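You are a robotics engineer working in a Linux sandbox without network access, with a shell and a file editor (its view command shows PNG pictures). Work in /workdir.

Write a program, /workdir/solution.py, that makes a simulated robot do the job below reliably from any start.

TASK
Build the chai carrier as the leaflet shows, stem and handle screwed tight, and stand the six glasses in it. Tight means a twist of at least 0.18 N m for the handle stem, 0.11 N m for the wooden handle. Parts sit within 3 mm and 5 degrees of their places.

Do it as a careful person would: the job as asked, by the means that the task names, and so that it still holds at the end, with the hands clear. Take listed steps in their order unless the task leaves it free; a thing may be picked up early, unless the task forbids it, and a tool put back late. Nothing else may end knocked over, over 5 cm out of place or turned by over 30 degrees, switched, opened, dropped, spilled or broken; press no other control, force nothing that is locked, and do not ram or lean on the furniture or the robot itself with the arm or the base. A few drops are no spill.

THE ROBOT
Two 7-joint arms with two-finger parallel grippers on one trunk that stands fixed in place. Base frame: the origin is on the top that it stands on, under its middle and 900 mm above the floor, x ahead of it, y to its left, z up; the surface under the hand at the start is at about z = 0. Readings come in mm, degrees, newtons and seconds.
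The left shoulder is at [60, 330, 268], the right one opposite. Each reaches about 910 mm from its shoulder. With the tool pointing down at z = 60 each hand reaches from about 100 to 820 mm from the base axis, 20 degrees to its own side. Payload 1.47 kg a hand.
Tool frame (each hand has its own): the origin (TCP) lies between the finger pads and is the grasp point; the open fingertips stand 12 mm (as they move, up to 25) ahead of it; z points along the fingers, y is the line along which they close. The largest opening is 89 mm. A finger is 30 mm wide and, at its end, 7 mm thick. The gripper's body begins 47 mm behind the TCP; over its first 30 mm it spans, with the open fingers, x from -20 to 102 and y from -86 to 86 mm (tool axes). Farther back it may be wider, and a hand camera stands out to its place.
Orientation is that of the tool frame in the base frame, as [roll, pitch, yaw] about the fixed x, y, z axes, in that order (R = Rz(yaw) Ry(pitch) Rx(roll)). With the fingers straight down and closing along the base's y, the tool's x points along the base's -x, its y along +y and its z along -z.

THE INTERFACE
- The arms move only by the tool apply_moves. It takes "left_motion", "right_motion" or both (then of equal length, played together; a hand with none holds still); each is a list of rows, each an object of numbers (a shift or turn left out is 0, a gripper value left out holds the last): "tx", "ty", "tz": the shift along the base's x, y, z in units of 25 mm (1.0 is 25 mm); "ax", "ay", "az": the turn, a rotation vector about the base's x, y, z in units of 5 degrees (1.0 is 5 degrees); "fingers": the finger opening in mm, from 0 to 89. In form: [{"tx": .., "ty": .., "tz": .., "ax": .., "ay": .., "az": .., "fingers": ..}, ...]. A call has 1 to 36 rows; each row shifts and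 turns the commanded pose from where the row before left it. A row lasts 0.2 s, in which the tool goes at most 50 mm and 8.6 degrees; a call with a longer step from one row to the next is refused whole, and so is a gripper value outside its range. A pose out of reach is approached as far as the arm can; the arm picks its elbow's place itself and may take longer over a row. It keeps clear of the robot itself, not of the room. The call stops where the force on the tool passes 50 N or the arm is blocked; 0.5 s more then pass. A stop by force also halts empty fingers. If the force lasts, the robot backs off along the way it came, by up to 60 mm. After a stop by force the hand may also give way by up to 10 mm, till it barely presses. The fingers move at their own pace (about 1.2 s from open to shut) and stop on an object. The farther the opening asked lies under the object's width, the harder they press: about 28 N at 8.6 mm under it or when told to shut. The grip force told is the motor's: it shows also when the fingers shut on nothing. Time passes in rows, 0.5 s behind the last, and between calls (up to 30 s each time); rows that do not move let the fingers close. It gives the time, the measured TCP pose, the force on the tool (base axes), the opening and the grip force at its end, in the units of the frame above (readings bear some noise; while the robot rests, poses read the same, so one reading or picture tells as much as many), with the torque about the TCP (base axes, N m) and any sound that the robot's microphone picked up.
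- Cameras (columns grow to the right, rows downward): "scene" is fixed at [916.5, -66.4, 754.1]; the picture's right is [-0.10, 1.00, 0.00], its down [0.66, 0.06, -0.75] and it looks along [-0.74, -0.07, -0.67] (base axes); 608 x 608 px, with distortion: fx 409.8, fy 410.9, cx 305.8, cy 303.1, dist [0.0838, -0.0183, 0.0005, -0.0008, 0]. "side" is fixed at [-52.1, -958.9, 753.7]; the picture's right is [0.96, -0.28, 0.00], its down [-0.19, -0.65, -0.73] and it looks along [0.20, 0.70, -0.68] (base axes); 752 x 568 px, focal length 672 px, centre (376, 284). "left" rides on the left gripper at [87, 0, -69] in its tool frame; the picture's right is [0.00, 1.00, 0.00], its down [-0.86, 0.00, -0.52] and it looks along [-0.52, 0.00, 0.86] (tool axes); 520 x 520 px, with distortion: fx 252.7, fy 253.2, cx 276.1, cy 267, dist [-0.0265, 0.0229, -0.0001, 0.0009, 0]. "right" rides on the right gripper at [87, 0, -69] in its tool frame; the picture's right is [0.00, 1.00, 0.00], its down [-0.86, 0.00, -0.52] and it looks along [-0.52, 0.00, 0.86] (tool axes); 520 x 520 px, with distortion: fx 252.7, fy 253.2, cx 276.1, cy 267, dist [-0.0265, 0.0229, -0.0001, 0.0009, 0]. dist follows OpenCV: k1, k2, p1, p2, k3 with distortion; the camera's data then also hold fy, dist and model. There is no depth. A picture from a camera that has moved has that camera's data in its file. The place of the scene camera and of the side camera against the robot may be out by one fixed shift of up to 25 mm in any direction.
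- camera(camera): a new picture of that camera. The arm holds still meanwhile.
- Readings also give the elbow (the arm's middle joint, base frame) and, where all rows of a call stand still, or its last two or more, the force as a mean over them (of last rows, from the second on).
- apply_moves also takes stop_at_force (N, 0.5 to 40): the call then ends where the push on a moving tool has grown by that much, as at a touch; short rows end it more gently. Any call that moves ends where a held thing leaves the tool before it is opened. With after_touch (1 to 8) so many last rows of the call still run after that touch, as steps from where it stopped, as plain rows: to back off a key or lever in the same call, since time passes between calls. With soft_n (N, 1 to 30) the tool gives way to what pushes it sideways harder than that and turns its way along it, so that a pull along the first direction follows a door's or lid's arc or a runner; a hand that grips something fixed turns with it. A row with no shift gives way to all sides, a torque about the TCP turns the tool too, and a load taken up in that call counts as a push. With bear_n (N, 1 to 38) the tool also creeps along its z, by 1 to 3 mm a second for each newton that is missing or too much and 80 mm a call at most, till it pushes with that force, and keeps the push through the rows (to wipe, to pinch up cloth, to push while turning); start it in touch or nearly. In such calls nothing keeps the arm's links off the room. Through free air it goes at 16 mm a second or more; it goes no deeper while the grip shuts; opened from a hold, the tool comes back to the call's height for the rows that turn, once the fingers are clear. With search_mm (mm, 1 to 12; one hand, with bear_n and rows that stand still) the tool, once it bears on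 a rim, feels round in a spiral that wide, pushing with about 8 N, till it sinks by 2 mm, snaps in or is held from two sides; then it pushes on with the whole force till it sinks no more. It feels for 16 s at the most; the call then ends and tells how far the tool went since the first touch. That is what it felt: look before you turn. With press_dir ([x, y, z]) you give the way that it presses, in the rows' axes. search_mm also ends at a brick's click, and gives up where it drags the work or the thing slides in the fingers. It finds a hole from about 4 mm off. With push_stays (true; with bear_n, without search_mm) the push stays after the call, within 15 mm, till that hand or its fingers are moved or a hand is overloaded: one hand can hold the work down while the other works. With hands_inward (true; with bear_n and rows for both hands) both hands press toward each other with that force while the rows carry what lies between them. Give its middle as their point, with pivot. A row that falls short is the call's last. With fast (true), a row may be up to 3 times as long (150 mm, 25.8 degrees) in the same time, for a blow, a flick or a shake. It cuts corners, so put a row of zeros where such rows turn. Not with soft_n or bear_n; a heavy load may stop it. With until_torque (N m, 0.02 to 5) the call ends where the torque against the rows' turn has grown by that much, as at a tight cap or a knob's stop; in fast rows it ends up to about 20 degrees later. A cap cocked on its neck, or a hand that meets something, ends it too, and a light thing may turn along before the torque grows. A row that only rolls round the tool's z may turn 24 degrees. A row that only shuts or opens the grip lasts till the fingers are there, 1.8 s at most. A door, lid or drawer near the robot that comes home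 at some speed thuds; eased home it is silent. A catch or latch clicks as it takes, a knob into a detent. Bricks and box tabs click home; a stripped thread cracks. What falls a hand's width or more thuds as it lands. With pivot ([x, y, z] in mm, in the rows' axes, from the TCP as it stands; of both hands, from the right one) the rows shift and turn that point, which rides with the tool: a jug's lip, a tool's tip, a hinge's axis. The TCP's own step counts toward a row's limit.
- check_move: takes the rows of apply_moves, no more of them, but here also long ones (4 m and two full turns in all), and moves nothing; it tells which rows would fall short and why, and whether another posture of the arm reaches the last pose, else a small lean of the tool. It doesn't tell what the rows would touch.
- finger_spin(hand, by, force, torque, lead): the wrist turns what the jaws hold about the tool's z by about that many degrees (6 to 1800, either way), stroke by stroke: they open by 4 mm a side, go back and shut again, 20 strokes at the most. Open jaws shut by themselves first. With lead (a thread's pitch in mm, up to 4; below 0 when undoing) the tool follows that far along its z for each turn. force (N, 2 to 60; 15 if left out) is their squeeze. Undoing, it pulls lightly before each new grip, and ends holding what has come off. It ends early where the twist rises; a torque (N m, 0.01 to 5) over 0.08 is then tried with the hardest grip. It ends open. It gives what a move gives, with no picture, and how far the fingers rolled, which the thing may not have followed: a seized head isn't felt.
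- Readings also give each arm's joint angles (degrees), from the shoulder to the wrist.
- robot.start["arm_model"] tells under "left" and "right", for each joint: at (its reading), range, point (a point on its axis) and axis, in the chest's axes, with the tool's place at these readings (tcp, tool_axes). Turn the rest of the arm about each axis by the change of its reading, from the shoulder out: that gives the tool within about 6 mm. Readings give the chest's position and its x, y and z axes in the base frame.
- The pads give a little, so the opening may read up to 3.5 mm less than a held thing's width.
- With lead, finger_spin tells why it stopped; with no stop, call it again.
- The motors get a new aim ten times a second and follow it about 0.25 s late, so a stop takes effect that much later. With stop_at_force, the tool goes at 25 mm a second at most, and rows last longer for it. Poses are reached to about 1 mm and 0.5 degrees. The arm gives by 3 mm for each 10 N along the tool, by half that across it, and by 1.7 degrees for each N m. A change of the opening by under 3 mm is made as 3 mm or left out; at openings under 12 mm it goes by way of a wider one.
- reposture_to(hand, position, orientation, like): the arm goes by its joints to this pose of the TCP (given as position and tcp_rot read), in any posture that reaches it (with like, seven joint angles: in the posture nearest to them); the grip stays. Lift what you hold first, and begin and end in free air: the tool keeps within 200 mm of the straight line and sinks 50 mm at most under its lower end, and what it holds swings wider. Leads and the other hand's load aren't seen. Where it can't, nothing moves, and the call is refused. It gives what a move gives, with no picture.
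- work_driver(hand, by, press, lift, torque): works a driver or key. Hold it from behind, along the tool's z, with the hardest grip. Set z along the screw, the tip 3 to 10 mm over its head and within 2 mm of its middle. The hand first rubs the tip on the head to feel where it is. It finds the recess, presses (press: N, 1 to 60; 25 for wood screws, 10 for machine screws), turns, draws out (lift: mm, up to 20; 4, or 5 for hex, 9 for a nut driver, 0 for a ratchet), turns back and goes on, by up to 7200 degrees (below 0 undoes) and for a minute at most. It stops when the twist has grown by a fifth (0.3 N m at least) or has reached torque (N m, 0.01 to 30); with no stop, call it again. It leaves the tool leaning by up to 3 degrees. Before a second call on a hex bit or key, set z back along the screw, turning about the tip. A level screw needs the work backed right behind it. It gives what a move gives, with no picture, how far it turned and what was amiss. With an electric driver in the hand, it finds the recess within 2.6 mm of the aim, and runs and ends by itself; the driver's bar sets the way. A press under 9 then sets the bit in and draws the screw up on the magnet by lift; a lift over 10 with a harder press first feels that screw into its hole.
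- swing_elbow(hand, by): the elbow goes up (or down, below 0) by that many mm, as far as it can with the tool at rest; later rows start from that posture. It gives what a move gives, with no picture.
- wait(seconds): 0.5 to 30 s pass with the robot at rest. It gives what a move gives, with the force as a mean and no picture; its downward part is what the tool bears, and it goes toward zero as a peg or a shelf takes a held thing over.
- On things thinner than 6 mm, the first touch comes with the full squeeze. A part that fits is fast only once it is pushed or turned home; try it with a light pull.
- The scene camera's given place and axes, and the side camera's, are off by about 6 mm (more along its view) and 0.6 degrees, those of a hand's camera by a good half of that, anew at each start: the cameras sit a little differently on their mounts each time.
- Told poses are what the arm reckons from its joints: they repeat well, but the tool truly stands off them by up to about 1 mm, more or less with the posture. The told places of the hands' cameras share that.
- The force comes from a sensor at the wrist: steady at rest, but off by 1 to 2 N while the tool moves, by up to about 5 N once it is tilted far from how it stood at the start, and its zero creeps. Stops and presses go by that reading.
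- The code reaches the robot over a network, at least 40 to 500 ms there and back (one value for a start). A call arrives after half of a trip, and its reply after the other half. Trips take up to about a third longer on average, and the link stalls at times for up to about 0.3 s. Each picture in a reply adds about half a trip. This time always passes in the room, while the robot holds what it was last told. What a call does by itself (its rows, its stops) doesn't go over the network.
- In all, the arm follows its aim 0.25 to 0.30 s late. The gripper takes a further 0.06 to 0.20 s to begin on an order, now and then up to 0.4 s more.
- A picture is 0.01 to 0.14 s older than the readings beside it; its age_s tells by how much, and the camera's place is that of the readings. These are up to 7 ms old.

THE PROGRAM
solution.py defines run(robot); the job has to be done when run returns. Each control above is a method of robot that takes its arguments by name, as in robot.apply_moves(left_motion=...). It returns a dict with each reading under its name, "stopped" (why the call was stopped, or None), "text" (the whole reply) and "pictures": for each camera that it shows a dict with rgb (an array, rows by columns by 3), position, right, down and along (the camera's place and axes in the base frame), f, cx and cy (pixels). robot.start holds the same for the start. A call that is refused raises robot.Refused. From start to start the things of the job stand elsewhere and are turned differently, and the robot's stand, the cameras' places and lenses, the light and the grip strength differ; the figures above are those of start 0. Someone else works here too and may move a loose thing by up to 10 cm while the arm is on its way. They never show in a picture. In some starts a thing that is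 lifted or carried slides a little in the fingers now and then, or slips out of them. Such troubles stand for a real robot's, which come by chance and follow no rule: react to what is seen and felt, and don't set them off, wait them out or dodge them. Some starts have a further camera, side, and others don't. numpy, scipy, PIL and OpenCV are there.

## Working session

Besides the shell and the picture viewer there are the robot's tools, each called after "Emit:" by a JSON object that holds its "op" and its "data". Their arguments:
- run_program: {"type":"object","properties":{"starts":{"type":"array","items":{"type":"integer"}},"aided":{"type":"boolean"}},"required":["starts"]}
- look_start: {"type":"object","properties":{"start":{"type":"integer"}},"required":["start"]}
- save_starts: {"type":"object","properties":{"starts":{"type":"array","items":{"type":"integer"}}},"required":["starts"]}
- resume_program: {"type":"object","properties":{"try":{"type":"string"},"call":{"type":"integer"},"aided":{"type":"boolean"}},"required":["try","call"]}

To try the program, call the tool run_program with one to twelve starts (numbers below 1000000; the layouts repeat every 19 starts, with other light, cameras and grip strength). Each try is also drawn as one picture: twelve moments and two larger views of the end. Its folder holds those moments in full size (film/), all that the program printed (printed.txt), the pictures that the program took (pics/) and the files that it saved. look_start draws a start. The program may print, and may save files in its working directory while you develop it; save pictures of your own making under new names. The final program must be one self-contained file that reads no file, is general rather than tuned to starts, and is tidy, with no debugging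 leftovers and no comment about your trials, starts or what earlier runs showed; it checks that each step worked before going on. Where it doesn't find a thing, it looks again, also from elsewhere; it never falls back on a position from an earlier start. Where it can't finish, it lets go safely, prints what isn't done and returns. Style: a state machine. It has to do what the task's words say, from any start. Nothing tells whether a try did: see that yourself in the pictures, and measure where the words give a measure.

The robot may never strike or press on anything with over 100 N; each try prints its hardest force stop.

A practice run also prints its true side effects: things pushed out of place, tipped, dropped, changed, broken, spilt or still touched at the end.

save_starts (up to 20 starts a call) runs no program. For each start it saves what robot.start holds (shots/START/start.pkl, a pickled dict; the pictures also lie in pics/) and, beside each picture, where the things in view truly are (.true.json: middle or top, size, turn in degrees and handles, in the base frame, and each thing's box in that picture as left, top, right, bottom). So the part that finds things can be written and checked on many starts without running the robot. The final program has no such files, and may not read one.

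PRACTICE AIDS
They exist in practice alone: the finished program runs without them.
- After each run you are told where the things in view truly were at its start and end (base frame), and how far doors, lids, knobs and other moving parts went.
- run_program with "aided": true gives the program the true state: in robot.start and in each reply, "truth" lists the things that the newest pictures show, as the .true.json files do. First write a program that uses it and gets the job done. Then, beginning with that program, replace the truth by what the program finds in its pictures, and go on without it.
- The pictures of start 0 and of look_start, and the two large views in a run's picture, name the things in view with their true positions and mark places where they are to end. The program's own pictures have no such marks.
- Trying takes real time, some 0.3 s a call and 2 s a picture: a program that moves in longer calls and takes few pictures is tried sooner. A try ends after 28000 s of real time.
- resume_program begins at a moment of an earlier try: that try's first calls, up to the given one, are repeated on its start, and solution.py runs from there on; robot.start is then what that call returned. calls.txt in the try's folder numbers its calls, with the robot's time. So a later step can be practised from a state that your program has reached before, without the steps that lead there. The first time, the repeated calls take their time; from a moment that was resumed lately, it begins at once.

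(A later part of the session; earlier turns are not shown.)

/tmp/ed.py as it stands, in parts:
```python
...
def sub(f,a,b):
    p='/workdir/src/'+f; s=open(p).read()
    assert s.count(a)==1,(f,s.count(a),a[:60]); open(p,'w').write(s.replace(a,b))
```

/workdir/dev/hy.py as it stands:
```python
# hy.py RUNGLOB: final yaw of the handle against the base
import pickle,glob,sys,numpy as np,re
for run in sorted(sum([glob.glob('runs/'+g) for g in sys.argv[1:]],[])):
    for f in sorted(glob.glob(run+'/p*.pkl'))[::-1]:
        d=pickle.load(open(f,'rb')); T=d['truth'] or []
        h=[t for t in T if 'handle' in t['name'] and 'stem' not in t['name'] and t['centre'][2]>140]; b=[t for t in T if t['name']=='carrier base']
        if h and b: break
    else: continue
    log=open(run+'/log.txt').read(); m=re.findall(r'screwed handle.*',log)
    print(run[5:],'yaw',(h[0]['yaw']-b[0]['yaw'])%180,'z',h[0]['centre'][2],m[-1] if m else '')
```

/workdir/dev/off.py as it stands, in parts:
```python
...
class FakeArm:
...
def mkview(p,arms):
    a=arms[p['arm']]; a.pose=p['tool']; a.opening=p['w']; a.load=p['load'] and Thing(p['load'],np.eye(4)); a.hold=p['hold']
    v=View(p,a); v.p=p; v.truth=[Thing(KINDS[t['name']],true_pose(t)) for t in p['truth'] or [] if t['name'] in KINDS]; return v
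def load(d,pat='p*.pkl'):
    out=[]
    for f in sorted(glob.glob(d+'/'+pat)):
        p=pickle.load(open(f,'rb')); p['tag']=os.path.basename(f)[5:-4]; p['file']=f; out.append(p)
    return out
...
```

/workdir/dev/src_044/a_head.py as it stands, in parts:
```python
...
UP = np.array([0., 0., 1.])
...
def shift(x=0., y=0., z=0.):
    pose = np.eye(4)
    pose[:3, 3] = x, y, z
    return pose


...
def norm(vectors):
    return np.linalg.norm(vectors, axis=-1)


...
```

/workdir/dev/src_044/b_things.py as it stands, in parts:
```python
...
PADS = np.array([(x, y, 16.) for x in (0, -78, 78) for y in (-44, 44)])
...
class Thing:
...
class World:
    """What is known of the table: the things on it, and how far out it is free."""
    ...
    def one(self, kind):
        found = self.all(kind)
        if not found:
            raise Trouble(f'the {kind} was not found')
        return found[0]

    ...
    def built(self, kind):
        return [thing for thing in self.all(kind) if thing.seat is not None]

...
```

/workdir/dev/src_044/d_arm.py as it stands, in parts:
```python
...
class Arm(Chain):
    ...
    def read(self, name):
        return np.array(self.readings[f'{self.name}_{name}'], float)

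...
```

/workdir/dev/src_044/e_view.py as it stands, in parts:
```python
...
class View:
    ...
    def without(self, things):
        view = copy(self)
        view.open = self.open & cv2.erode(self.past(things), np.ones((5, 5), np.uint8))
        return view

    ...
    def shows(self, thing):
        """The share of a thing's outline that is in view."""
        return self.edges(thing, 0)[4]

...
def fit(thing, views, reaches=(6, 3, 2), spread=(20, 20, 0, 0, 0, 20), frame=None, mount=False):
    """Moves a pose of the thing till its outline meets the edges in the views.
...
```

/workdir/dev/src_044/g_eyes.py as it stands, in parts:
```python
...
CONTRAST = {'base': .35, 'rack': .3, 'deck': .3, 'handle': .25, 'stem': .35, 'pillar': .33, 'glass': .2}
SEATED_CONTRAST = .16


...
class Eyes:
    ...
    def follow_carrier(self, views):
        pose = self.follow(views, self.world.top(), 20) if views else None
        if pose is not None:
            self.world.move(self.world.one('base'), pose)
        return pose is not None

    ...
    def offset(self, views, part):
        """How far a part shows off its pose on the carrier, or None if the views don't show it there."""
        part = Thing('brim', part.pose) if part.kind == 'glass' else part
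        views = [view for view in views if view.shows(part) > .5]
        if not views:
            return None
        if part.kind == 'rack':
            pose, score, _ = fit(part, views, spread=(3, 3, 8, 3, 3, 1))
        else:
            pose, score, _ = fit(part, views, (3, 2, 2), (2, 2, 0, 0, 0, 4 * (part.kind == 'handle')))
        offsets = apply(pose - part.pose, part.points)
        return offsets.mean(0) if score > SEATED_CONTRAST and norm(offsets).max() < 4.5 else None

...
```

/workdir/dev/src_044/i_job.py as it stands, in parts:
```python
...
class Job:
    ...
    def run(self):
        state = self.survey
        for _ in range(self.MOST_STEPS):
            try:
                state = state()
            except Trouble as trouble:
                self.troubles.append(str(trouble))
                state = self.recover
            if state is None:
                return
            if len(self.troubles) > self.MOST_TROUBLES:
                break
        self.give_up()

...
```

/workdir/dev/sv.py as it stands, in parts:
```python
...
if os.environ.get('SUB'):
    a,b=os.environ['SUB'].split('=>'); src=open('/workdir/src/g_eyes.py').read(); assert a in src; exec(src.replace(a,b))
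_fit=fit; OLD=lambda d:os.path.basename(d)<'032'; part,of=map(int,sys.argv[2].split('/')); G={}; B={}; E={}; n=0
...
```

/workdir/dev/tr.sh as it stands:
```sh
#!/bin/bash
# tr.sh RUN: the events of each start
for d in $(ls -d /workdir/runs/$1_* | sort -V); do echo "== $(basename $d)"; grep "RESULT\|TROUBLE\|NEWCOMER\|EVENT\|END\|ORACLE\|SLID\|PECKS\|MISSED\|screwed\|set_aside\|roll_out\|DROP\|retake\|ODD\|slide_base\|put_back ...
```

```bash
cd /workdir; dev/tr.sh 044 140 | grep -v "PECKS\|refusals: 0" | head -70; python dev/gl.py '044_*' | tail -14 | cut -c1-160; python dev/hy.py '044_*' | cut -c1-200
```

```text
== 044_start250
  79.1 set_aside stem[115. -68.  13.]
 135.2 set_aside stem[110. -90.  13.]
 532.9   screwed stem turned 1452 yaw 126 -> 114 T [-0.13, 0.02, 0.27] z 132.0
 689.4 TROUBLE in grasp : the hand is stopped on its way down to the glass
 780.3 retake left glass[231. -78.  58.] [231.1 -77.7  16. ]
 829.1 retake left glass[231.  78.  58.] [231.2  78.2  16. ]
 846.2 set_aside handle[ 428. -353.   32.]
1013.2   screwed handle turned 1438 yaw 81 -> 83 T [-0.09, 0.0, 0.16] z 167.5
1064.9 END troubles 1 real 1554 cpu 43
== 044_start251
  73.6 set_aside stem[ 394. -100.   13.]
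 114.1 set_aside stem[ 350. -195.   13.]
 457.9   screwed stem turned 1447 yaw 156 -> 149 T [-0.04, -0.09, 0.27] z 130.8
 519.7 retake right glass[161. -84.  58.] [160.6 -83.4  16. ]
 524.9 TROUBLE in retake : stopped in row 9 (right hand): the force on the tool changed by as much as was asked; the commanded pose now lies
 609.0 retake right glass[250.  -7.  58.] [250.4  -8.   16. ]
 660.0 retake right glass[162.  -6.  58.] [162.2  -5.8  16. ]
 771.1 retake right glass[ 159. -161.   58.] [ 159.1 -161.4   16. ]
 820.6   lowered 4.7 SLID [0.4 0.2] F [-0.6 -0.2  0.5]
 941.4   screwed handle turned 1435 yaw 81 -> 86 T [0.06, -0.05, 0.22] z 169.1
 987.5 END troubles 1 real 1527 cpu 37
== 044_start252
  63.5 set_aside stem[243. 227.  13.]
 105.2 set_aside stem[380. 105.  13.]
 401.1   screwed stem turned 1452 yaw 66 -> 53 T [-0.01, -0.01, 0.26] z 130.2
 569.8 set_aside handle[ 429. -353.   32.]
 716.4   screwed handle turned 1434 yaw -99 -> -93 T [0.01, -0.04, 0.15] z 168.9
 756.3 END troubles 0 real 1196 cpu 38
== 044_start253
  67.6 set_aside stem[424. 322.  13.]
 110.6 set_aside stem[110. -75.  13.]
 427.2   screwed stem turned 1452 yaw -129 -> -141 T [-0.13, 0.08, 0.32] z 130.1
 590.2 retake right glass[225. -28.  58.] [224.9 -27.9  16. ]
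 634.1 retake right glass[ 217. -184.   58.] [ 217.5 -183.9   16. ]
 768.0   screwed handle turned 1430 yaw -99 -> -89 T [-0.17, 0.14, 0.17] z 168.2
 811.6 END troubles 0 real 1246 cpu 30
== 044_start254
  59.0 set_aside stem[  21. -157.   13.]
  98.5   lowered 5.1 SLID [-0.3  0.1] F [-0.1  1.1 -0.4]
 102.0 set_aside stem[305. -15.  13.]
 196.1   EVENT apply_moves stopped in row 4 (right hand): the held thing left the tool; the commanded pose is now the measured one [] [ 427.
 196.1 TROUBLE in fit_part : stopped in row 4 (right hand): the held thing left the tool; the commanded pose is now the measured one
 486.0   screwed stem turned 1452 yaw 126 -> 114 T [0.07, 0.03, 0.3] z 130.5
 533.5 TROUBLE in grasp : the fingers have no proper grip on the glass
 607.0   lowered 21.8 SLID [ 0.3 -0.1] F [-0.4 -0.1  0.4]
 610.3 retake left glass[ 259. -204.   58.] [ 258.6 -203.1   16. ]
 650.7 retake left glass[ 347. -127.   58.] [ 347.2 -126.2   16. ]
 737.9 retake right glass[ 257. -126.   58.] [ 256.7 -125.6   16. ]
 776.4   lowered 8.4 SLID [0.1 1.2] F [ 1.   1.1 -1.1]
 779.7 retake right glass[ 255. -283.   58.] [ 255.6 -282.7   16. ]
 912.0   screwed handle turned 1454 yaw -99 -> -113 T [0.03, 0.04, 0.22] z 171.4
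 949.1 TROUBLE in verify : the glass does not show in its seat
 985.3   parts False base[ 299. -205.   39.] pillar[ 370. -324.   36.]* rack[ 299. -205.   59.]* stem[ 299. -205.  107.]* pillar[ 226. -322.
 985.3   ODD glass [344.0, -206.0, 59.0] yaw -127.0 tilt 0 miss 78 pic 86
1025.8   parts False base[ 299. -205.   39.] pillar[ 370. -324.   36.]* rack[ 299. -205.   59.]* stem[ 299. -205.  107.]* pillar[ 226. -322.
1025.8   ODD glass [344.0, -206.0, 59.0] yaw -127.0 tilt 0 miss 78 pic 92
1025.8 TROUBLE in stand_glass : no loose glass was found
1067.2   parts False base[ 299. -205.   39.] pillar[ 370. -324.   36.]* rack[ 299. -205.   59.]* stem[ 299. -205.  107.]* pillar[ 226. -322.
1067.2   ODD glass [344.0, -206.0, 59.0] yaw -127.0 tilt 0 miss 78 pic 98
1108.4   parts False base[ 299. -205.   39.] pillar[ 370. -324.   36.]* rack[ 299. -205.   59.]* stem[ 299. -205.  107.]* pillar[ 226. -322.
1108.4   ODD glass [344.0, -206.0, 59.0] yaw -127.0 tilt 0 miss 78 pic 104
1108.4 TROUBLE in stand_glass : no loose glass was found
1186.6 TROUBLE in verify : the glass does not show in its seat
1267.6 END troubles 6 real 1806 cpu 46
== 044_start255
  65.0 slide_base [ 285.7 -198.1    0. ]
 101.7 set_aside stem[204. 193.  13.]
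 141.1 set_aside stem[200. 135.  13.]
 486.1   screwed stem turned 1457 yaw 126 -> 109 T [-0.01, -0.04, 0.29] z 131.2
044_start250 [0.3 1.  1.  1.  1.1 1.9] tilts [0, 0, 0, 0, 0, 0]
044_start251 [0.1 0.3 1.  1.1 1.3 2.3] tilts [0, 0, 0, 0, 0, 0]
044_start252 [0.5 1.1 1.2 1.4 1.5 1.7] tilts [0, 0, 0, 0, 0, 0]
044_start253 [0.7 0.7 1.2 1.3 1.5 1.9] tilts [0, 0, 0, 0, 0, 0]
044_start254 [0.2 0.4 0.5 0.5 0.8 0.9] tilts [0, 0, 0, 0, 0, 0]
044_start255 [0.3 0.4 1.9 2.1 2.4 2.8] tilts [0, 0, 0, 0, 0, 0]
044_start256 [0.3 0.6 1.  1.2 1.7 1.8] tilts [0, 0, 0, 0, 0, 0]
044_start257 [0.3 0.4 1.  1.4 1.6 1.8] tilts [0, 0, 0, 0, 0, 0]
044_start258 [0.7 0.7 1.2 1.6 1.8 2.6] tilts [0, 0, 0, 0, 0, 0]
044_start259 [1.  1.  1.2 1.4 1.8 2.4] tilts [0, 0, 0, 0, 0, 0]
044_start260 [0.6 0.6 1.1 1.2 1.2 1.6] tilts [0, 0, 0, 0, 0, 0]
044_start261 [0.5 1.4 1.4 1.4 1.5 1.5] tilts [0, 0, 0, 0, 0, 0]
72 [1.2 1.9 2.6] 2 0
044_start250 yaw 177.0 z 156.0 screwed handle turned 1438 yaw 81 -> 83 T [-0.09, 0.0, 0.16] z 167.5
044_start251 yaw 1.0 z 156.0 screwed handle turned 1435 yaw 81 -> 86 T [0.06, -0.05, 0.22] z 169.1
044_start252 yaw 0.0 z 156.0 screwed handle turned 1434 yaw -99 -> -93 T [0.01, -0.04, 0.15] z 168.9
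044_start253 yaw 0.0 z 156.0 screwed handle turned 1430 yaw -99 -> -89 T [-0.17, 0.14, 0.17] z 168.2
044_start254 yaw 160.0 z 156.0 screwed handle turned 1454 yaw -99 -> -113 T [0.03, 0.04, 0.22] z 171.4
044_start255 yaw 3.0 z 156.0 screwed handle turned 1431 yaw -99 -> -90 T [-0.09, -0.01, 0.17] z 170.8
044_start256 yaw 3.0 z 156.0 screwed handle turned 1426 yaw 81 -> 95 T [0.04, 0.13, 0.15] z 168.6
044_start257 yaw 178.0 z 156.0 screwed handle turned 1437 yaw -99 -> -96 T [-0.06, 0.07, 0.15] z 170.2
044_start258 yaw 178.0 z 156.0 screwed handle turned 1437 yaw -99 -> -96 T [0.05, -0.01, 0.18] z 169.1
044_start259 yaw 178.0 z 156.0 screwed handle turned 1431 yaw -99 -> -90 T [-0.08, -0.08, 0.2] z 169.9
044_start260 yaw 0.0 z 156.0 screwed handle turned 1434 yaw -99 -> -93 T [0.05, 0.12, 0.17] z 167.4
044_start261 yaw 2.0 z 156.0 screwed handle turned 1428 yaw -99 -> -87 T [0.1, -0.02, 0.15] z 168.4/workdir/dev/gl.py:17: DeprecationWarning: Arrays of 2-dimensional vectors are deprecated. Use arrays of 3-dimensional vectors instead. (deprecated in NumPy 2.0)
  m=(L-N).mean(0); a+=np.cross(N,L-N-m).sum()/max(1,(N**2).sum()); m=(loc(p+b,a,c)-N).mean(0)
```

```bash
cd /workdir && grep TROUBLE runs/044_start261/log.txt | cut -c1-150; for x in "250 67[0-9] 69[0-9]" "251 51[0-9] 52[5-9]" "254 52[0-9] 53[4-9]"; do set -- $x; echo "== $1"; sed -n "/^ $2\./,/^ $3\./p" runs/044_start$1/log.txt | cut -c1-170 | head -9;  sed -n "/^ $2\./,/^ $3\./p" runs/044_start$1/moves.txt | cut -c1-150 | tail -5; done; grep "shows glass\[34[3-6]. -20" runs/044_start254/log.txt | cut -c1-120; grep -h "shows glass" runs/044_start254/log.txt | tail -6 | cut -c1-100
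```

```text
 825.5 TROUBLE in start_thread : stopped in row 5 (right hand): the held thing left the tool; the commanded pose is now the measured one
== 250
 674.5   lowered -0.2  [ 0.5 -0.7] F [-0.2  0.5  0.3]
 678.7   picture 48 confirm
 678.7   follow deck[275.  -0.  31.] moved [0.1 0.2]  score 0.64 seen 0.72
 678.7   shows glass[319.  78.  59.] True score 0.98 [0.4 0.5 0. ] true-est [-0.3  0.2  0.5] yaw 124.0 est -75.1 tilt 0
 678.7 stand_glass
 678.7 grasp glass[376. 275.  42.] plan(19,left,g0)
 683.9   picture 49 grasp
 683.9   follow glass[376. 275.  42.] moved [ 0.1 -0.7] true-est [-0.9  0.4  0.5] yaw 59.0 est -50.4 tilt 0 score 0.48 seen 1.00
 689.4 TROUBLE in grasp : the hand is stopped on its way down to the glass
 681.1 apply_moves left 1 {} [319.   77.6 234.8] w 69.2 F [-0.4  0.4 -0.3] T [-0.03, -0.05, 0.01] q [ 43.3 -10.1   4.8 125.1  -6.   78.4 154.9]  
 683.9 reposture_to left 0 {} [376.1 275.3 235. ] w 69.2 F [-0.3  0.3 -0.2] T [-0.05, -0.05, 0.01] q [ 10.5 -29.9  -0.7 143.6  -0.3  66.2  68.8]  
 687.2 apply_moves left 5 {} [376.3 274.4 119.1] w 69.2 F [ 0.   0.6 -0.1] T [-0.1, 0.0, 0.01] q [ 10.8 -19.1  -0.9 155.8  -0.4  43.2  64.8]  
 689.4 apply_moves left 9 {'stop_at_force': 7} [376.9 274.2 104.4] w 69.2 F [ 0.  -0.2  1. ] T [-0.03, -0.03, 0.01] q [ 10.7 -16.7  -0.8 156.8  -0.3  
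 691.5 apply_moves left 4 {} [376.1 274.4 128.7] w 79.2 F [-0.1  0.4 -0.1] T [-0.06, -0.01, 0.01] q [ 10.6 -20.6  -0.6 155.3  -0.3  45.2  64.8]  
== 251
 516.1   lowered 0.8  [-0.1  0.1] F [-1.  -0.6  0.4]
 519.7   picture 42 confirm
 519.7   follow deck[205. -84.  31.] moved [-0.  -0.1]  score 0.65 seen 0.99
 519.7   shows glass[161. -84.  58.] True score 0.51 [ 1.7  0.7 -0. ] true-est [0.4 0.6 0.5] yaw -132.0 est -166.3 tilt 0
 519.7 retake right glass[161. -84.  58.] [160.6 -83.4  16. ]
 524.9 TROUBLE in retake : stopped in row 9 (right hand): the force on the tool changed by as much as was asked; the commanded pose now lies on the row's line, as far alo
 524.9 recover
 528.8 survey
 518.0 apply_moves right 4 {} [160.9 -83.7 117.7] w 69.3 F [-0.9  0.2 -0.4] T [-0.03, -0.13, 0.0] q [ 63.9 -32.4   4.3 165.7   3.3  46.5  51.4]  
 519.7 apply_moves right 4 {} [160.5 -83.6 235.2] w 69.3 F [-0.6  0.1 -0.4] T [-0.01, -0.09, 0.01] q [ 63.6 -42.7   3.4 151.4   2.5  71.   51.5]  
 521.9 apply_moves right 4 {} [161.2 -82.9 135.1] w 69.3 F [-0.6  0.  -0.2] T [0.01, -0.09, 0.0] q [ 62.8 -34.7   5.1 163.9   3.9  50.8  50.8]  
 524.9 apply_moves right 9 {'stop_at_force': 7} [161.  -83.8  93.5] w 69.3 F [-0.8  0.5  0.1] T [-0.03, -0.11, 0.02] q [ 62.5 -27.9   6.  167.5   4.4 
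 527.0 apply_moves right 4 {} [161.1 -83.1 117.2] w 79.1 F [-0.8 -0.1 -0.2] T [0.0, -0.12, 0.0] q [ 62.4 -32.2   5.9 165.7   4.4  46.4  50.6]  
== 254
 527.5   picture 47 grasp
 527.5   follow glass[376.  26.  42.] moved [0.7 0.2] true-est [-0.9 -0.7  0.5] yaw 98.0 est -45.6 tilt 0 score 0.39 seen 1.00
 533.5 TROUBLE in grasp : the fingers have no proper grip on the glass
 533.5 recover
 537.0 survey
 527.5 reposture_to left 0 {} [376.3  26.6 235.2] w 68.7 F [ 0.1  0.2 -0.5] T [-0.02, 0.0, -0.01] q [ 43.7  -5.9   0.  122.3   0.2  63.8   4.6]  
 529.8 apply_moves left 5 {} [376.8  27.1 119. ] w 68.7 F [ 0.1  0.  -0.3] T [0.0, 0.01, 0.0] q [ 43.1   3.2   0.5 132.6   0.2  44.4  -2.3]  
 532.2 apply_moves left 9 {'stop_at_force': 7} [376.8  27.4  76.5] w 68.7 F [ 0.   0.2 -0.3] T [-0.03, 0.01, 0.0] q [ 42.9   8.4   0.8 134.5   0.1  37
 533.5 apply_moves left 1 {} [376.8  27.4  76.6] w 48.0 F [ 0.1  0.1 -0.2] T [-0.01, 0.02, 0.0] q [ 42.9   8.4   0.8 134.5   0.1  37.3  -2.2]  
 535.2 apply_moves left 4 {} [377.3  27.5 100.7] w 58.0 F [ 0.  -0.3 -0.2] T [0.05, 0.01, -0.01] q [ 42.7   5.3   0.9 133.6   0.1  41.3  -2.2]  
1261.8   shows glass[ 254. -283.   58.] True score 0.40 [ 0.7 -0.1  0. ] true-est [ 1.6 -0.4  0.5] y
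1261.8   shows glass[ 342. -284.   58.] True score 0.28 [-0.1  1.   0. ] true-est [1.6 0.7 0.5] yaw 
1261.8   shows glass[ 256. -127.   58.] True score 0.38 [0.3 1.4 0. ] true-est [0.7 0.6 0.5] yaw -10
1261.8   shows glass[ 344. -128.   58.] True score 0.24 [-0.5 -0.   0. ] true-est [ 0.7 -0.3  0.5] y
1261.8   shows glass[ 255. -205.   58.] True score 0.38 [ 0.6 -0.7  0. ] true-est [ 1.6 -0.4  0.5] y
1261.8   shows glass[ 343. -206.   58.] True score 0.16 [-0.5  0.4  0. ] true-est [ 0.6 -0.3  0.5] y
```

```bash
cd /workdir && cat > dev/seat.py <<'EOF'
# scores of glass seats (filled / empty) in the sweeps of logged runs, with and without masking stem and handle
exec(open('/workdir/dev/off.py').read())
R={}
for d in sorted(glob.glob('/workdir/runs/'+sys.argv[1])):
    fs=sorted(glob.glob(d+'/p*.pkl')); groups=[]; cur=[]
    for f in fs[12:]:
        if 'sweep' in f:
            cur.append(f)
            if len(cur)==6: groups.append(cur); cur=[]
        else: cur=[]
    seen=set()
    for g in groups:
        ps=[pickle.load(open(f,'rb')) for f in g]; arms={n:FakeArm(n) for n in('right','left')}
        if not any(p['truth'] for p in ps): break
        for p in ps: arms[p['arm']].mount=p['mount']
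        w=World()
        for k,pose,seat in ps[-1]['world']:
            t=Thing(k,pose); t.seat=seat; w.things.append(t)
        if not w.built('rack'): continue
        T=[np.array(t['centre']) for p in ps for t in p['truth'] if t['name']=='chai glass']
        key=tuple(sorted({tuple(t) for t in T}))
        if key in seen: continue
        seen.add(key)
        vs=[mkview(p,arms) for p in ps]; e=Eyes(None,w,list(arms.values())); e.follow_carrier(vs); base=w.one('base')
        for mode in 'plain','mask':
            ws=vs if mode=='plain' else [v.without(w.built('stem')+w.built('handle')) for v in vs]
            for seat in PADS:
                part=Thing('brim',base.pose@shift(*seat)); there=min(norm(t-part.place-42.5*UP) for t in T)<6
                us=[v for v in ws if v.shows(part)>.5]
                if not us: R.setdefault((mode,there,'none'),[]).append(0); continue
                pose,score,_=fit(part,us,(3,2,2),(2,2,0,0,0,0)); R.setdefault((mode,there,'all'),[]).append(score)
                part.pose=pose; per=sorted(fit(part,[v],(),(2,2,0,0,0,0)).score for v in us)
                R.setdefault((mode,there,'top2'),[]).append(np.mean(per[-2:]))
np.set_printoptions(precision=2)
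for k in sorted(R): v=np.sort(R[k]); print(k,len(v),v[:5] if k[1] else v[-5:],np.median(v).round(2))
EOF
export OMP_NUM_THREADS=1 OPENBLAS_NUM_THREADS=1; timeout 570 python dev/seat.py '0[34][3-6]_*'
```

```text
('mask', np.False_, 'all') 43 [-0.01  0.01  0.01  0.02  0.05] -0.08
('mask', np.False_, 'top2') 43 [0.14 0.15 0.19 0.27 0.32] 0.02
('mask', np.True_, 'all') 251 [0.15 0.19 0.22 0.25 0.25] 0.41
('mask', np.True_, 'top2') 251 [0.22 0.26 0.28 0.33 0.33] 0.51
('plain', np.False_, 'all') 43 [-0.01  0.01  0.01  0.02  0.05] -0.08
('plain', np.False_, 'top2') 43 [0.14 0.15 0.19 0.27 0.32] 0.02
('plain', np.True_, 'all') 251 [0.13 0.16 0.21 0.24 0.24] 0.42
('plain', np.True_, 'top2') 251 [0.18 0.25 0.25 0.27 0.29] 0.51
```

```bash
cd /workdir && sed -n '/^ 8[2-4][0-9]\..*grasped/,/^ 91[2-9]\./p' runs/044_start254/log.txt | cut -c1-170 | head -8; sed -n '/^ 83[0-9]\./,/^ 87[0-9]\./p' runs/044_start254/moves.txt | cut -c1-135 | tail -19 | head -16
```

```text
 831.5 apply_moves right 15 {} [ 299.6 -205.   176.2] w 44.0 F [ 0.3 -0.3  0. ] T [0.04, 0.07, 0.03] q [ 62.5 -45.8 -32.7 158.3 -25.9  
 833.2 apply_moves right 1 {} [ 300.6 -205.7  176.1] w 23.9 F [ 2.8 -1.9  0. ] T [0.02, -0.06, 0.01] q [ 62.4 -45.8 -32.7 158.3 -26.1  
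 836.1 apply_moves right 9 {'until_torque': 0.10008} [ 302.3 -203.1  175.7] w 23.9 F [7.7 3.1 0. ] T [0.13, -0.23, 0.05] q [ 23.9 -37. 
 840.8 apply_moves right 15 {} [ 299.3 -204.7  175.1] w 44.0 F [-0.1 -0.4 -0.1] T [0.05, 0.0, 0.02] q [ 64.3 -46.6 -34.3 158.3 -27.3  6
 842.2 apply_moves right 1 {} [ 300.5 -205.4  175.1] w 23.9 F [ 4.5 -2.5 -0.1] T [0.01, 0.01, 0.02] q [ 64.2 -46.5 -34.3 158.3 -27.5  6
 845.1 apply_moves right 9 {'until_torque': 0.10008} [ 301.7 -203.8  175. ] w 23.9 F [ 6.3  4.5 -0.3] T [0.12, -0.06, 0.06] q [ 25.8 -3
 849.6 apply_moves right 15 {} [ 299.4 -205.8  173.6] w 44.0 F [ 0.1 -0.3 -0.6] T [0.04, 0.03, 0.03] q [ 66.  -47.6 -36.  158.5 -29.2  
 851.1 apply_moves right 1 {} [ 300.5 -205.7  174.2] w 23.9 F [ 2.7 -1.4 -0.3] T [0.03, 0.02, 0.02] q [ 66.  -47.5 -36.  158.4 -29.2  6
 854.0 apply_moves right 9 {'until_torque': 0.10008} [ 301.8 -203.7  173.6] w 23.9 F [ 7.5  1.5 -0.3] T [0.1, -0.03, 0.05] q [ 27.2 -36
 858.5 apply_moves right 15 {} [ 300.  -205.1  173.1] w 44.0 F [ 0.2 -0.2  0.1] T [0.02, 0.04, 0.02] q [ 67.7 -48.2 -37.5 158.3 -30.4  
 859.9 apply_moves right 1 {} [ 300.5 -205.6  173. ] w 23.9 F [ 2.8 -1.4 -0.4] T [0.01, 0.05, 0.02] q [ 67.6 -48.3 -37.4 158.4 -30.5  6
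 862.4 apply_moves right 9 {'until_torque': 0.10008} [ 301.6 -203.9  172.4] w 23.9 F [ 6.5  2.  -0.1] T [0.02, -0.2, 0.03] q [ 29.7 -36
 866.9 apply_moves right 15 {} [ 299.6 -205.2  172.5] w 44.0 F [ 0.  -0.2 -0.1] T [0.02, 0.0, 0.02] q [ 70.3 -49.5 -39.7 158.1 -32.3  6
 868.4 apply_moves right 1 {} [ 300.1 -205.5  172.6] w 23.9 F [ 2.2 -1.7 -0.3] T [0.05, -0.02, 0.02] q [ 70.2 -49.5 -39.7 158.1 -32.4  
 870.9 apply_moves right 9 {'until_torque': 0.10008} [ 301.2 -204.   171.7] w 23.9 F [ 6.3  1.6 -0.4] T [0.16, -0.08, 0.05] q [ 34.4 -3
```

```bash
cd /workdir && for s in 254 255; do t=$(grep "screwed handle" runs/044_start$s/log.txt | cut -c1-4); grep -B12 "screwed handle" runs/044_start$s/log.txt | cut -c1-130 | tail -6; n=$(grep -n "until_torque': 0.1000" runs/044_start$s/moves.txt | head -1 | cut -d: -f1); sed -n "$((n-8)),${n}p" runs/044_start$s/moves.txt | sed 's/ q \[.*\]//' | cut -c1-150; done; sed -n '/^ 89[0-9]\./,/^ 912\./p' runs/044_start254/moves.txt | sed 's/ q \[.*\]//' | cut -c1-150
```

```text
 810.6   picture 74 carry
 810.6   follow deck[ 300. -205.   31.] moved [0.2 0.3]  score 0.52 seen 0.79
 816.3   lowered -0.1  [ 0.3 -0.2] F [ 0.4 -0.1 -0.2]
 819.8   inserted off [0. 0.] F [1.4 0.2 2.3] T [-0.02, -0.05, 0.02]
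 825.7 screw_tight
 912.0   screwed handle turned 1454 yaw -99 -> -113 T [0.03, 0.04, 0.22] z 171.4
 814.4 apply_moves right 8 {'stop_at_force': 3} [ 291.8 -203.5  190.9] w 23.9 F [ 0.3 -0.2 -0.6] T [0.03, 0.05, 0.03]  
 816.3 apply_moves right 7 {'stop_at_force': 3} [ 291.6 -203.9  182.8] w 23.9 F [ 0.4 -0.1 -0.2] T [0.0, 0.02, 0.02] stopped in row 6 (right hand): th
 817.1 apply_moves right 1 {} [ 291.4 -203.9  185.8] w 23.9 F [ 0.3  0.1 -0.5] T [-0.02, 0.04, 0.01]  
 819.8 apply_moves right 10 {} [ 300.5 -204.7  181.7] w 23.9 F [1.4 0.2 2.3] T [-0.02, -0.05, 0.02]  
 821.2 apply_moves right 9 {'stop_at_force': 4} [ 300.8 -204.5  180.6] w 23.9 F [ 2.2 -0.1 -1.3] T [0.07, 0.03, 0.03] stopped in row 4 (right hand): t
 822.5 apply_moves right 3 {} [ 300.7 -204.5  180.8] w 23.9 F [ 3.7 -0.9  0.1] T [0.07, -0.04, 0.02]  
 824.5 apply_moves right 9 {'stop_at_force': 4} [ 301.1 -204.9  177.1] w 23.9 F [ 3.4 -0.2 -1. ] T [0.08, -0.1, 0.04] stopped in row 7 (right hand): t
 825.7 apply_moves right 3 {} [ 301.4 -204.7  176.8] w 23.9 F [ 4.6 -0.1 -1. ] T [0.02, -0.09, 0.03]  
 827.0 apply_moves right 3 {'until_torque': 0.10008} [ 301.5 -204.9  176.3] w 23.9 F [ 4.8  0.  -0.6] T [-0.08, -0.05, 0.03]  
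 682.0   follow deck[ 286. -200.   31.] moved [ 0.  -0.3]  score 0.53 seen 0.79
 688.2   lowered -0.3  [0.5 0.3] F [-0.7  0.5  0.4]
 699.2   PECKS [-0.3  1.4]
 699.2   inserted off [-0.3  1.4] F [-0.1  0.6 -0.6] T [-0.09, -0.03, 0.02]
 705.0 screw_tight
 786.7   screwed handle turned 1431 yaw -99 -> -90 T [-0.09, -0.01, 0.17] z 170.8
 695.5 apply_moves right 1 {} [ 286.4 -200.5  184.7] w 24.0 F [-0.4  0.5 -0.5] T [-0.07, -0.06, 0.01]  
 697.3 apply_moves right 5 {} [ 286.2 -199.   181.1] w 24.0 F [-2.9  0.5  4.6] T [-0.05, 0.05, 0.02]  
 698.2 apply_moves right 1 {} [ 286.1 -198.9  181. ] w 24.0 F [-1.7  1.8  3.7] T [-0.02, 0.01, 0.01]  
 699.2 apply_moves right 1 {} [ 284.9 -198.5  178.9] w 24.0 F [-0.1  0.6 -0.6] T [-0.09, -0.03, 0.02]  
 700.9 apply_moves right 9 {'stop_at_force': 4} [ 284.9 -198.7  175.9] w 24.0 F [-0.2  0.6  0.1] T [-0.05, -0.04, 0.02] stopped in row 5 (right hand):
 702.3 apply_moves right 3 {} [ 284.9 -198.7  175.9] w 24.0 F [-1.5  0.   2.8] T [-0.07, -0.03, 0.0]  
 703.6 apply_moves right 4 {'stop_at_force': 4} [ 284.9 -198.7  175.9] w 24.0 F [-0.4  0.6  0.5] T [-0.06, -0.06, 0.0] stopped in row 3 (right hand): 
 705.0 apply_moves right 3 {} [ 284.9 -198.7  175.9] w 24.0 F [-1.2  0.   2.8] T [-0.08, 0.01, -0.01]  
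 706.3 apply_moves right 3 {'until_torque': 0.10008} [ 285.  -198.7  175.8] w 24.0 F [-1.4  0.3  2.8] T [-0.09, -0.02, 0.03]  
 894.1 apply_moves right 24 {'until_torque': 0.10008} [ 301.2 -204.   171.3] w 23.9 F [ 6.   2.7 -0.2] T [0.13, 0.01, 0.06]  
 898.5 apply_moves right 15 {} [ 299.3 -204.9  171.8] w 44.0 F [ 0.2  0.  -0.5] T [-0.01, 0.03, 0.03]  
 900.0 apply_moves right 1 {} [ 300.2 -205.1  171.9] w 23.9 F [ 3.4 -0.7 -0.6] T [-0.01, 0.06, 0.02]  
 905.7 apply_moves right 24 {'until_torque': 0.10008} [ 300.6 -204.8  171.5] w 23.9 F [ 0.7 -0.3  0.1] T [0.04, 0.06, -0.1] stopped in row 24 (right h
 907.0 apply_moves right 3 {} [ 300.7 -204.8  171.4] w 23.9 F [ 0.5 -0.6 -0.2] T [0.05, 0.03, 0.16]  
 908.2 apply_moves right 3 {} [ 300.7 -204.7  171.4] w 23.9 F [ 0.   0.  -0.5] T [-0.02, -0.01, 0.14]  
 909.5 apply_moves right 3 {} [ 300.7 -204.7  171.4] w 23.9 F [ 0.1  0.  -0.4] T [0.0, 0.06, 0.17]  
 910.8 apply_moves right 3 {} [ 300.7 -204.7  171.4] w 23.9 F [ 0.8 -0.5 -0.5] T [0.0, 0.1, 0.18]  
 912.0 apply_moves right 3 {} [ 300.7 -204.7  171.4] w 23.9 F [ 0.3 -0.3 -0.6] T [0.03, 0.04, 0.22]  
```

```bash
cd /workdir && cat > /tmp/e1.py <<'EOF'
exec(open('/tmp/ed.py').read())
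sub('g_eyes.py', "SEATED_CONTRAST = .16\n", "SEATED_CONTRAST = {'pillar': .16, 'rack': .16, 'stem': .16, 'handle': .16, 'brim': .1}\n")
sub('g_eyes.py', "score > SEATED_CONTRAST and", "score > SEATED_CONTRAST[part.kind] and")
EOF
python /tmp/e1.py; grep -n "SEATED_CONTRAST" dev/x_log.py; ./build.sh; awk 'length>120{print FILENAME": "FNR}' solution.py; python - <<'EOF'
import ast,re,collections
s=open('/workdir/solution.py').read(); t=ast.parse(s)
names=collections.Counter(re.findall(r'[A-Za-z_]\w*',s))
defs=set()
for n in ast.walk(t):
    if isinstance(n,(ast.FunctionDef,ast.ClassDef)): defs.add(n.name)
    if isinstance(n,ast.Name) and isinstance(n.ctx,ast.Store): defs.add(n.id)
    if isinstance(n,ast.Attribute) and isinstance(n.ctx,ast.Store): defs.add(n.attr)
    if isinstance(n,ast.alias): defs.add(n.asname or n.name)
print('once:',[d for d in defs if names[d]==1])
for f in ast.walk(t):
    if isinstance(f,ast.FunctionDef):
        st={n.id for n in ast.walk(f) if isinstance(n,ast.Name) and isinstance(n.ctx,ast.Store)}|{a.arg for a in f.args.args}
        ld={n.id for n in ast.walk(f) if isinstance(n,ast.Name) and isinstance(n.ctx,ast.Load)}
        u=st-ld-{'_','self'}
        if u: print(f.name,u)
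print([l for l in s.splitlines() if re.search(r'open\(|pickle|truth|print\(|import os',l)])
EOF
```

```text
1729 solution.py
once: []
["        print('The chai carrier is built and the six glasses stand in it.')", "        print('Not done:', ', '.join(left) or 'parking the arms')", "        print('Last troubles:', '; '.join(self.troubles[-3:]))"]
```

```bash
cd /workdir && cat > /tmp/e1.py <<'EOF'
exec(open('/tmp/ed.py').read())
sub('i_job.py', """            except Trouble as trouble:
                self.troubles.append(str(trouble))
                state = self.recover
""", """            except (Trouble, np.linalg.LinAlgError) as trouble:
                self.troubles.append(str(trouble))
                state = self.recover
""")
EOF
python /tmp/e1.py; ./build.sh; rm -rf dev/src_045; cp -r src dev/src_045; python -c "
import importlib.util as u; s=u.spec_from_file_location('s','solution.py'); m=u.module_from_spec(s); s.loader.exec_module(m); print(m.run)"; md5sum solution.py
```

```text
1729 solution.py
<function run at 0x7f740b3b16c0>
54f0f891939ff7746dabfbcf9e15ea26  solution.py
```

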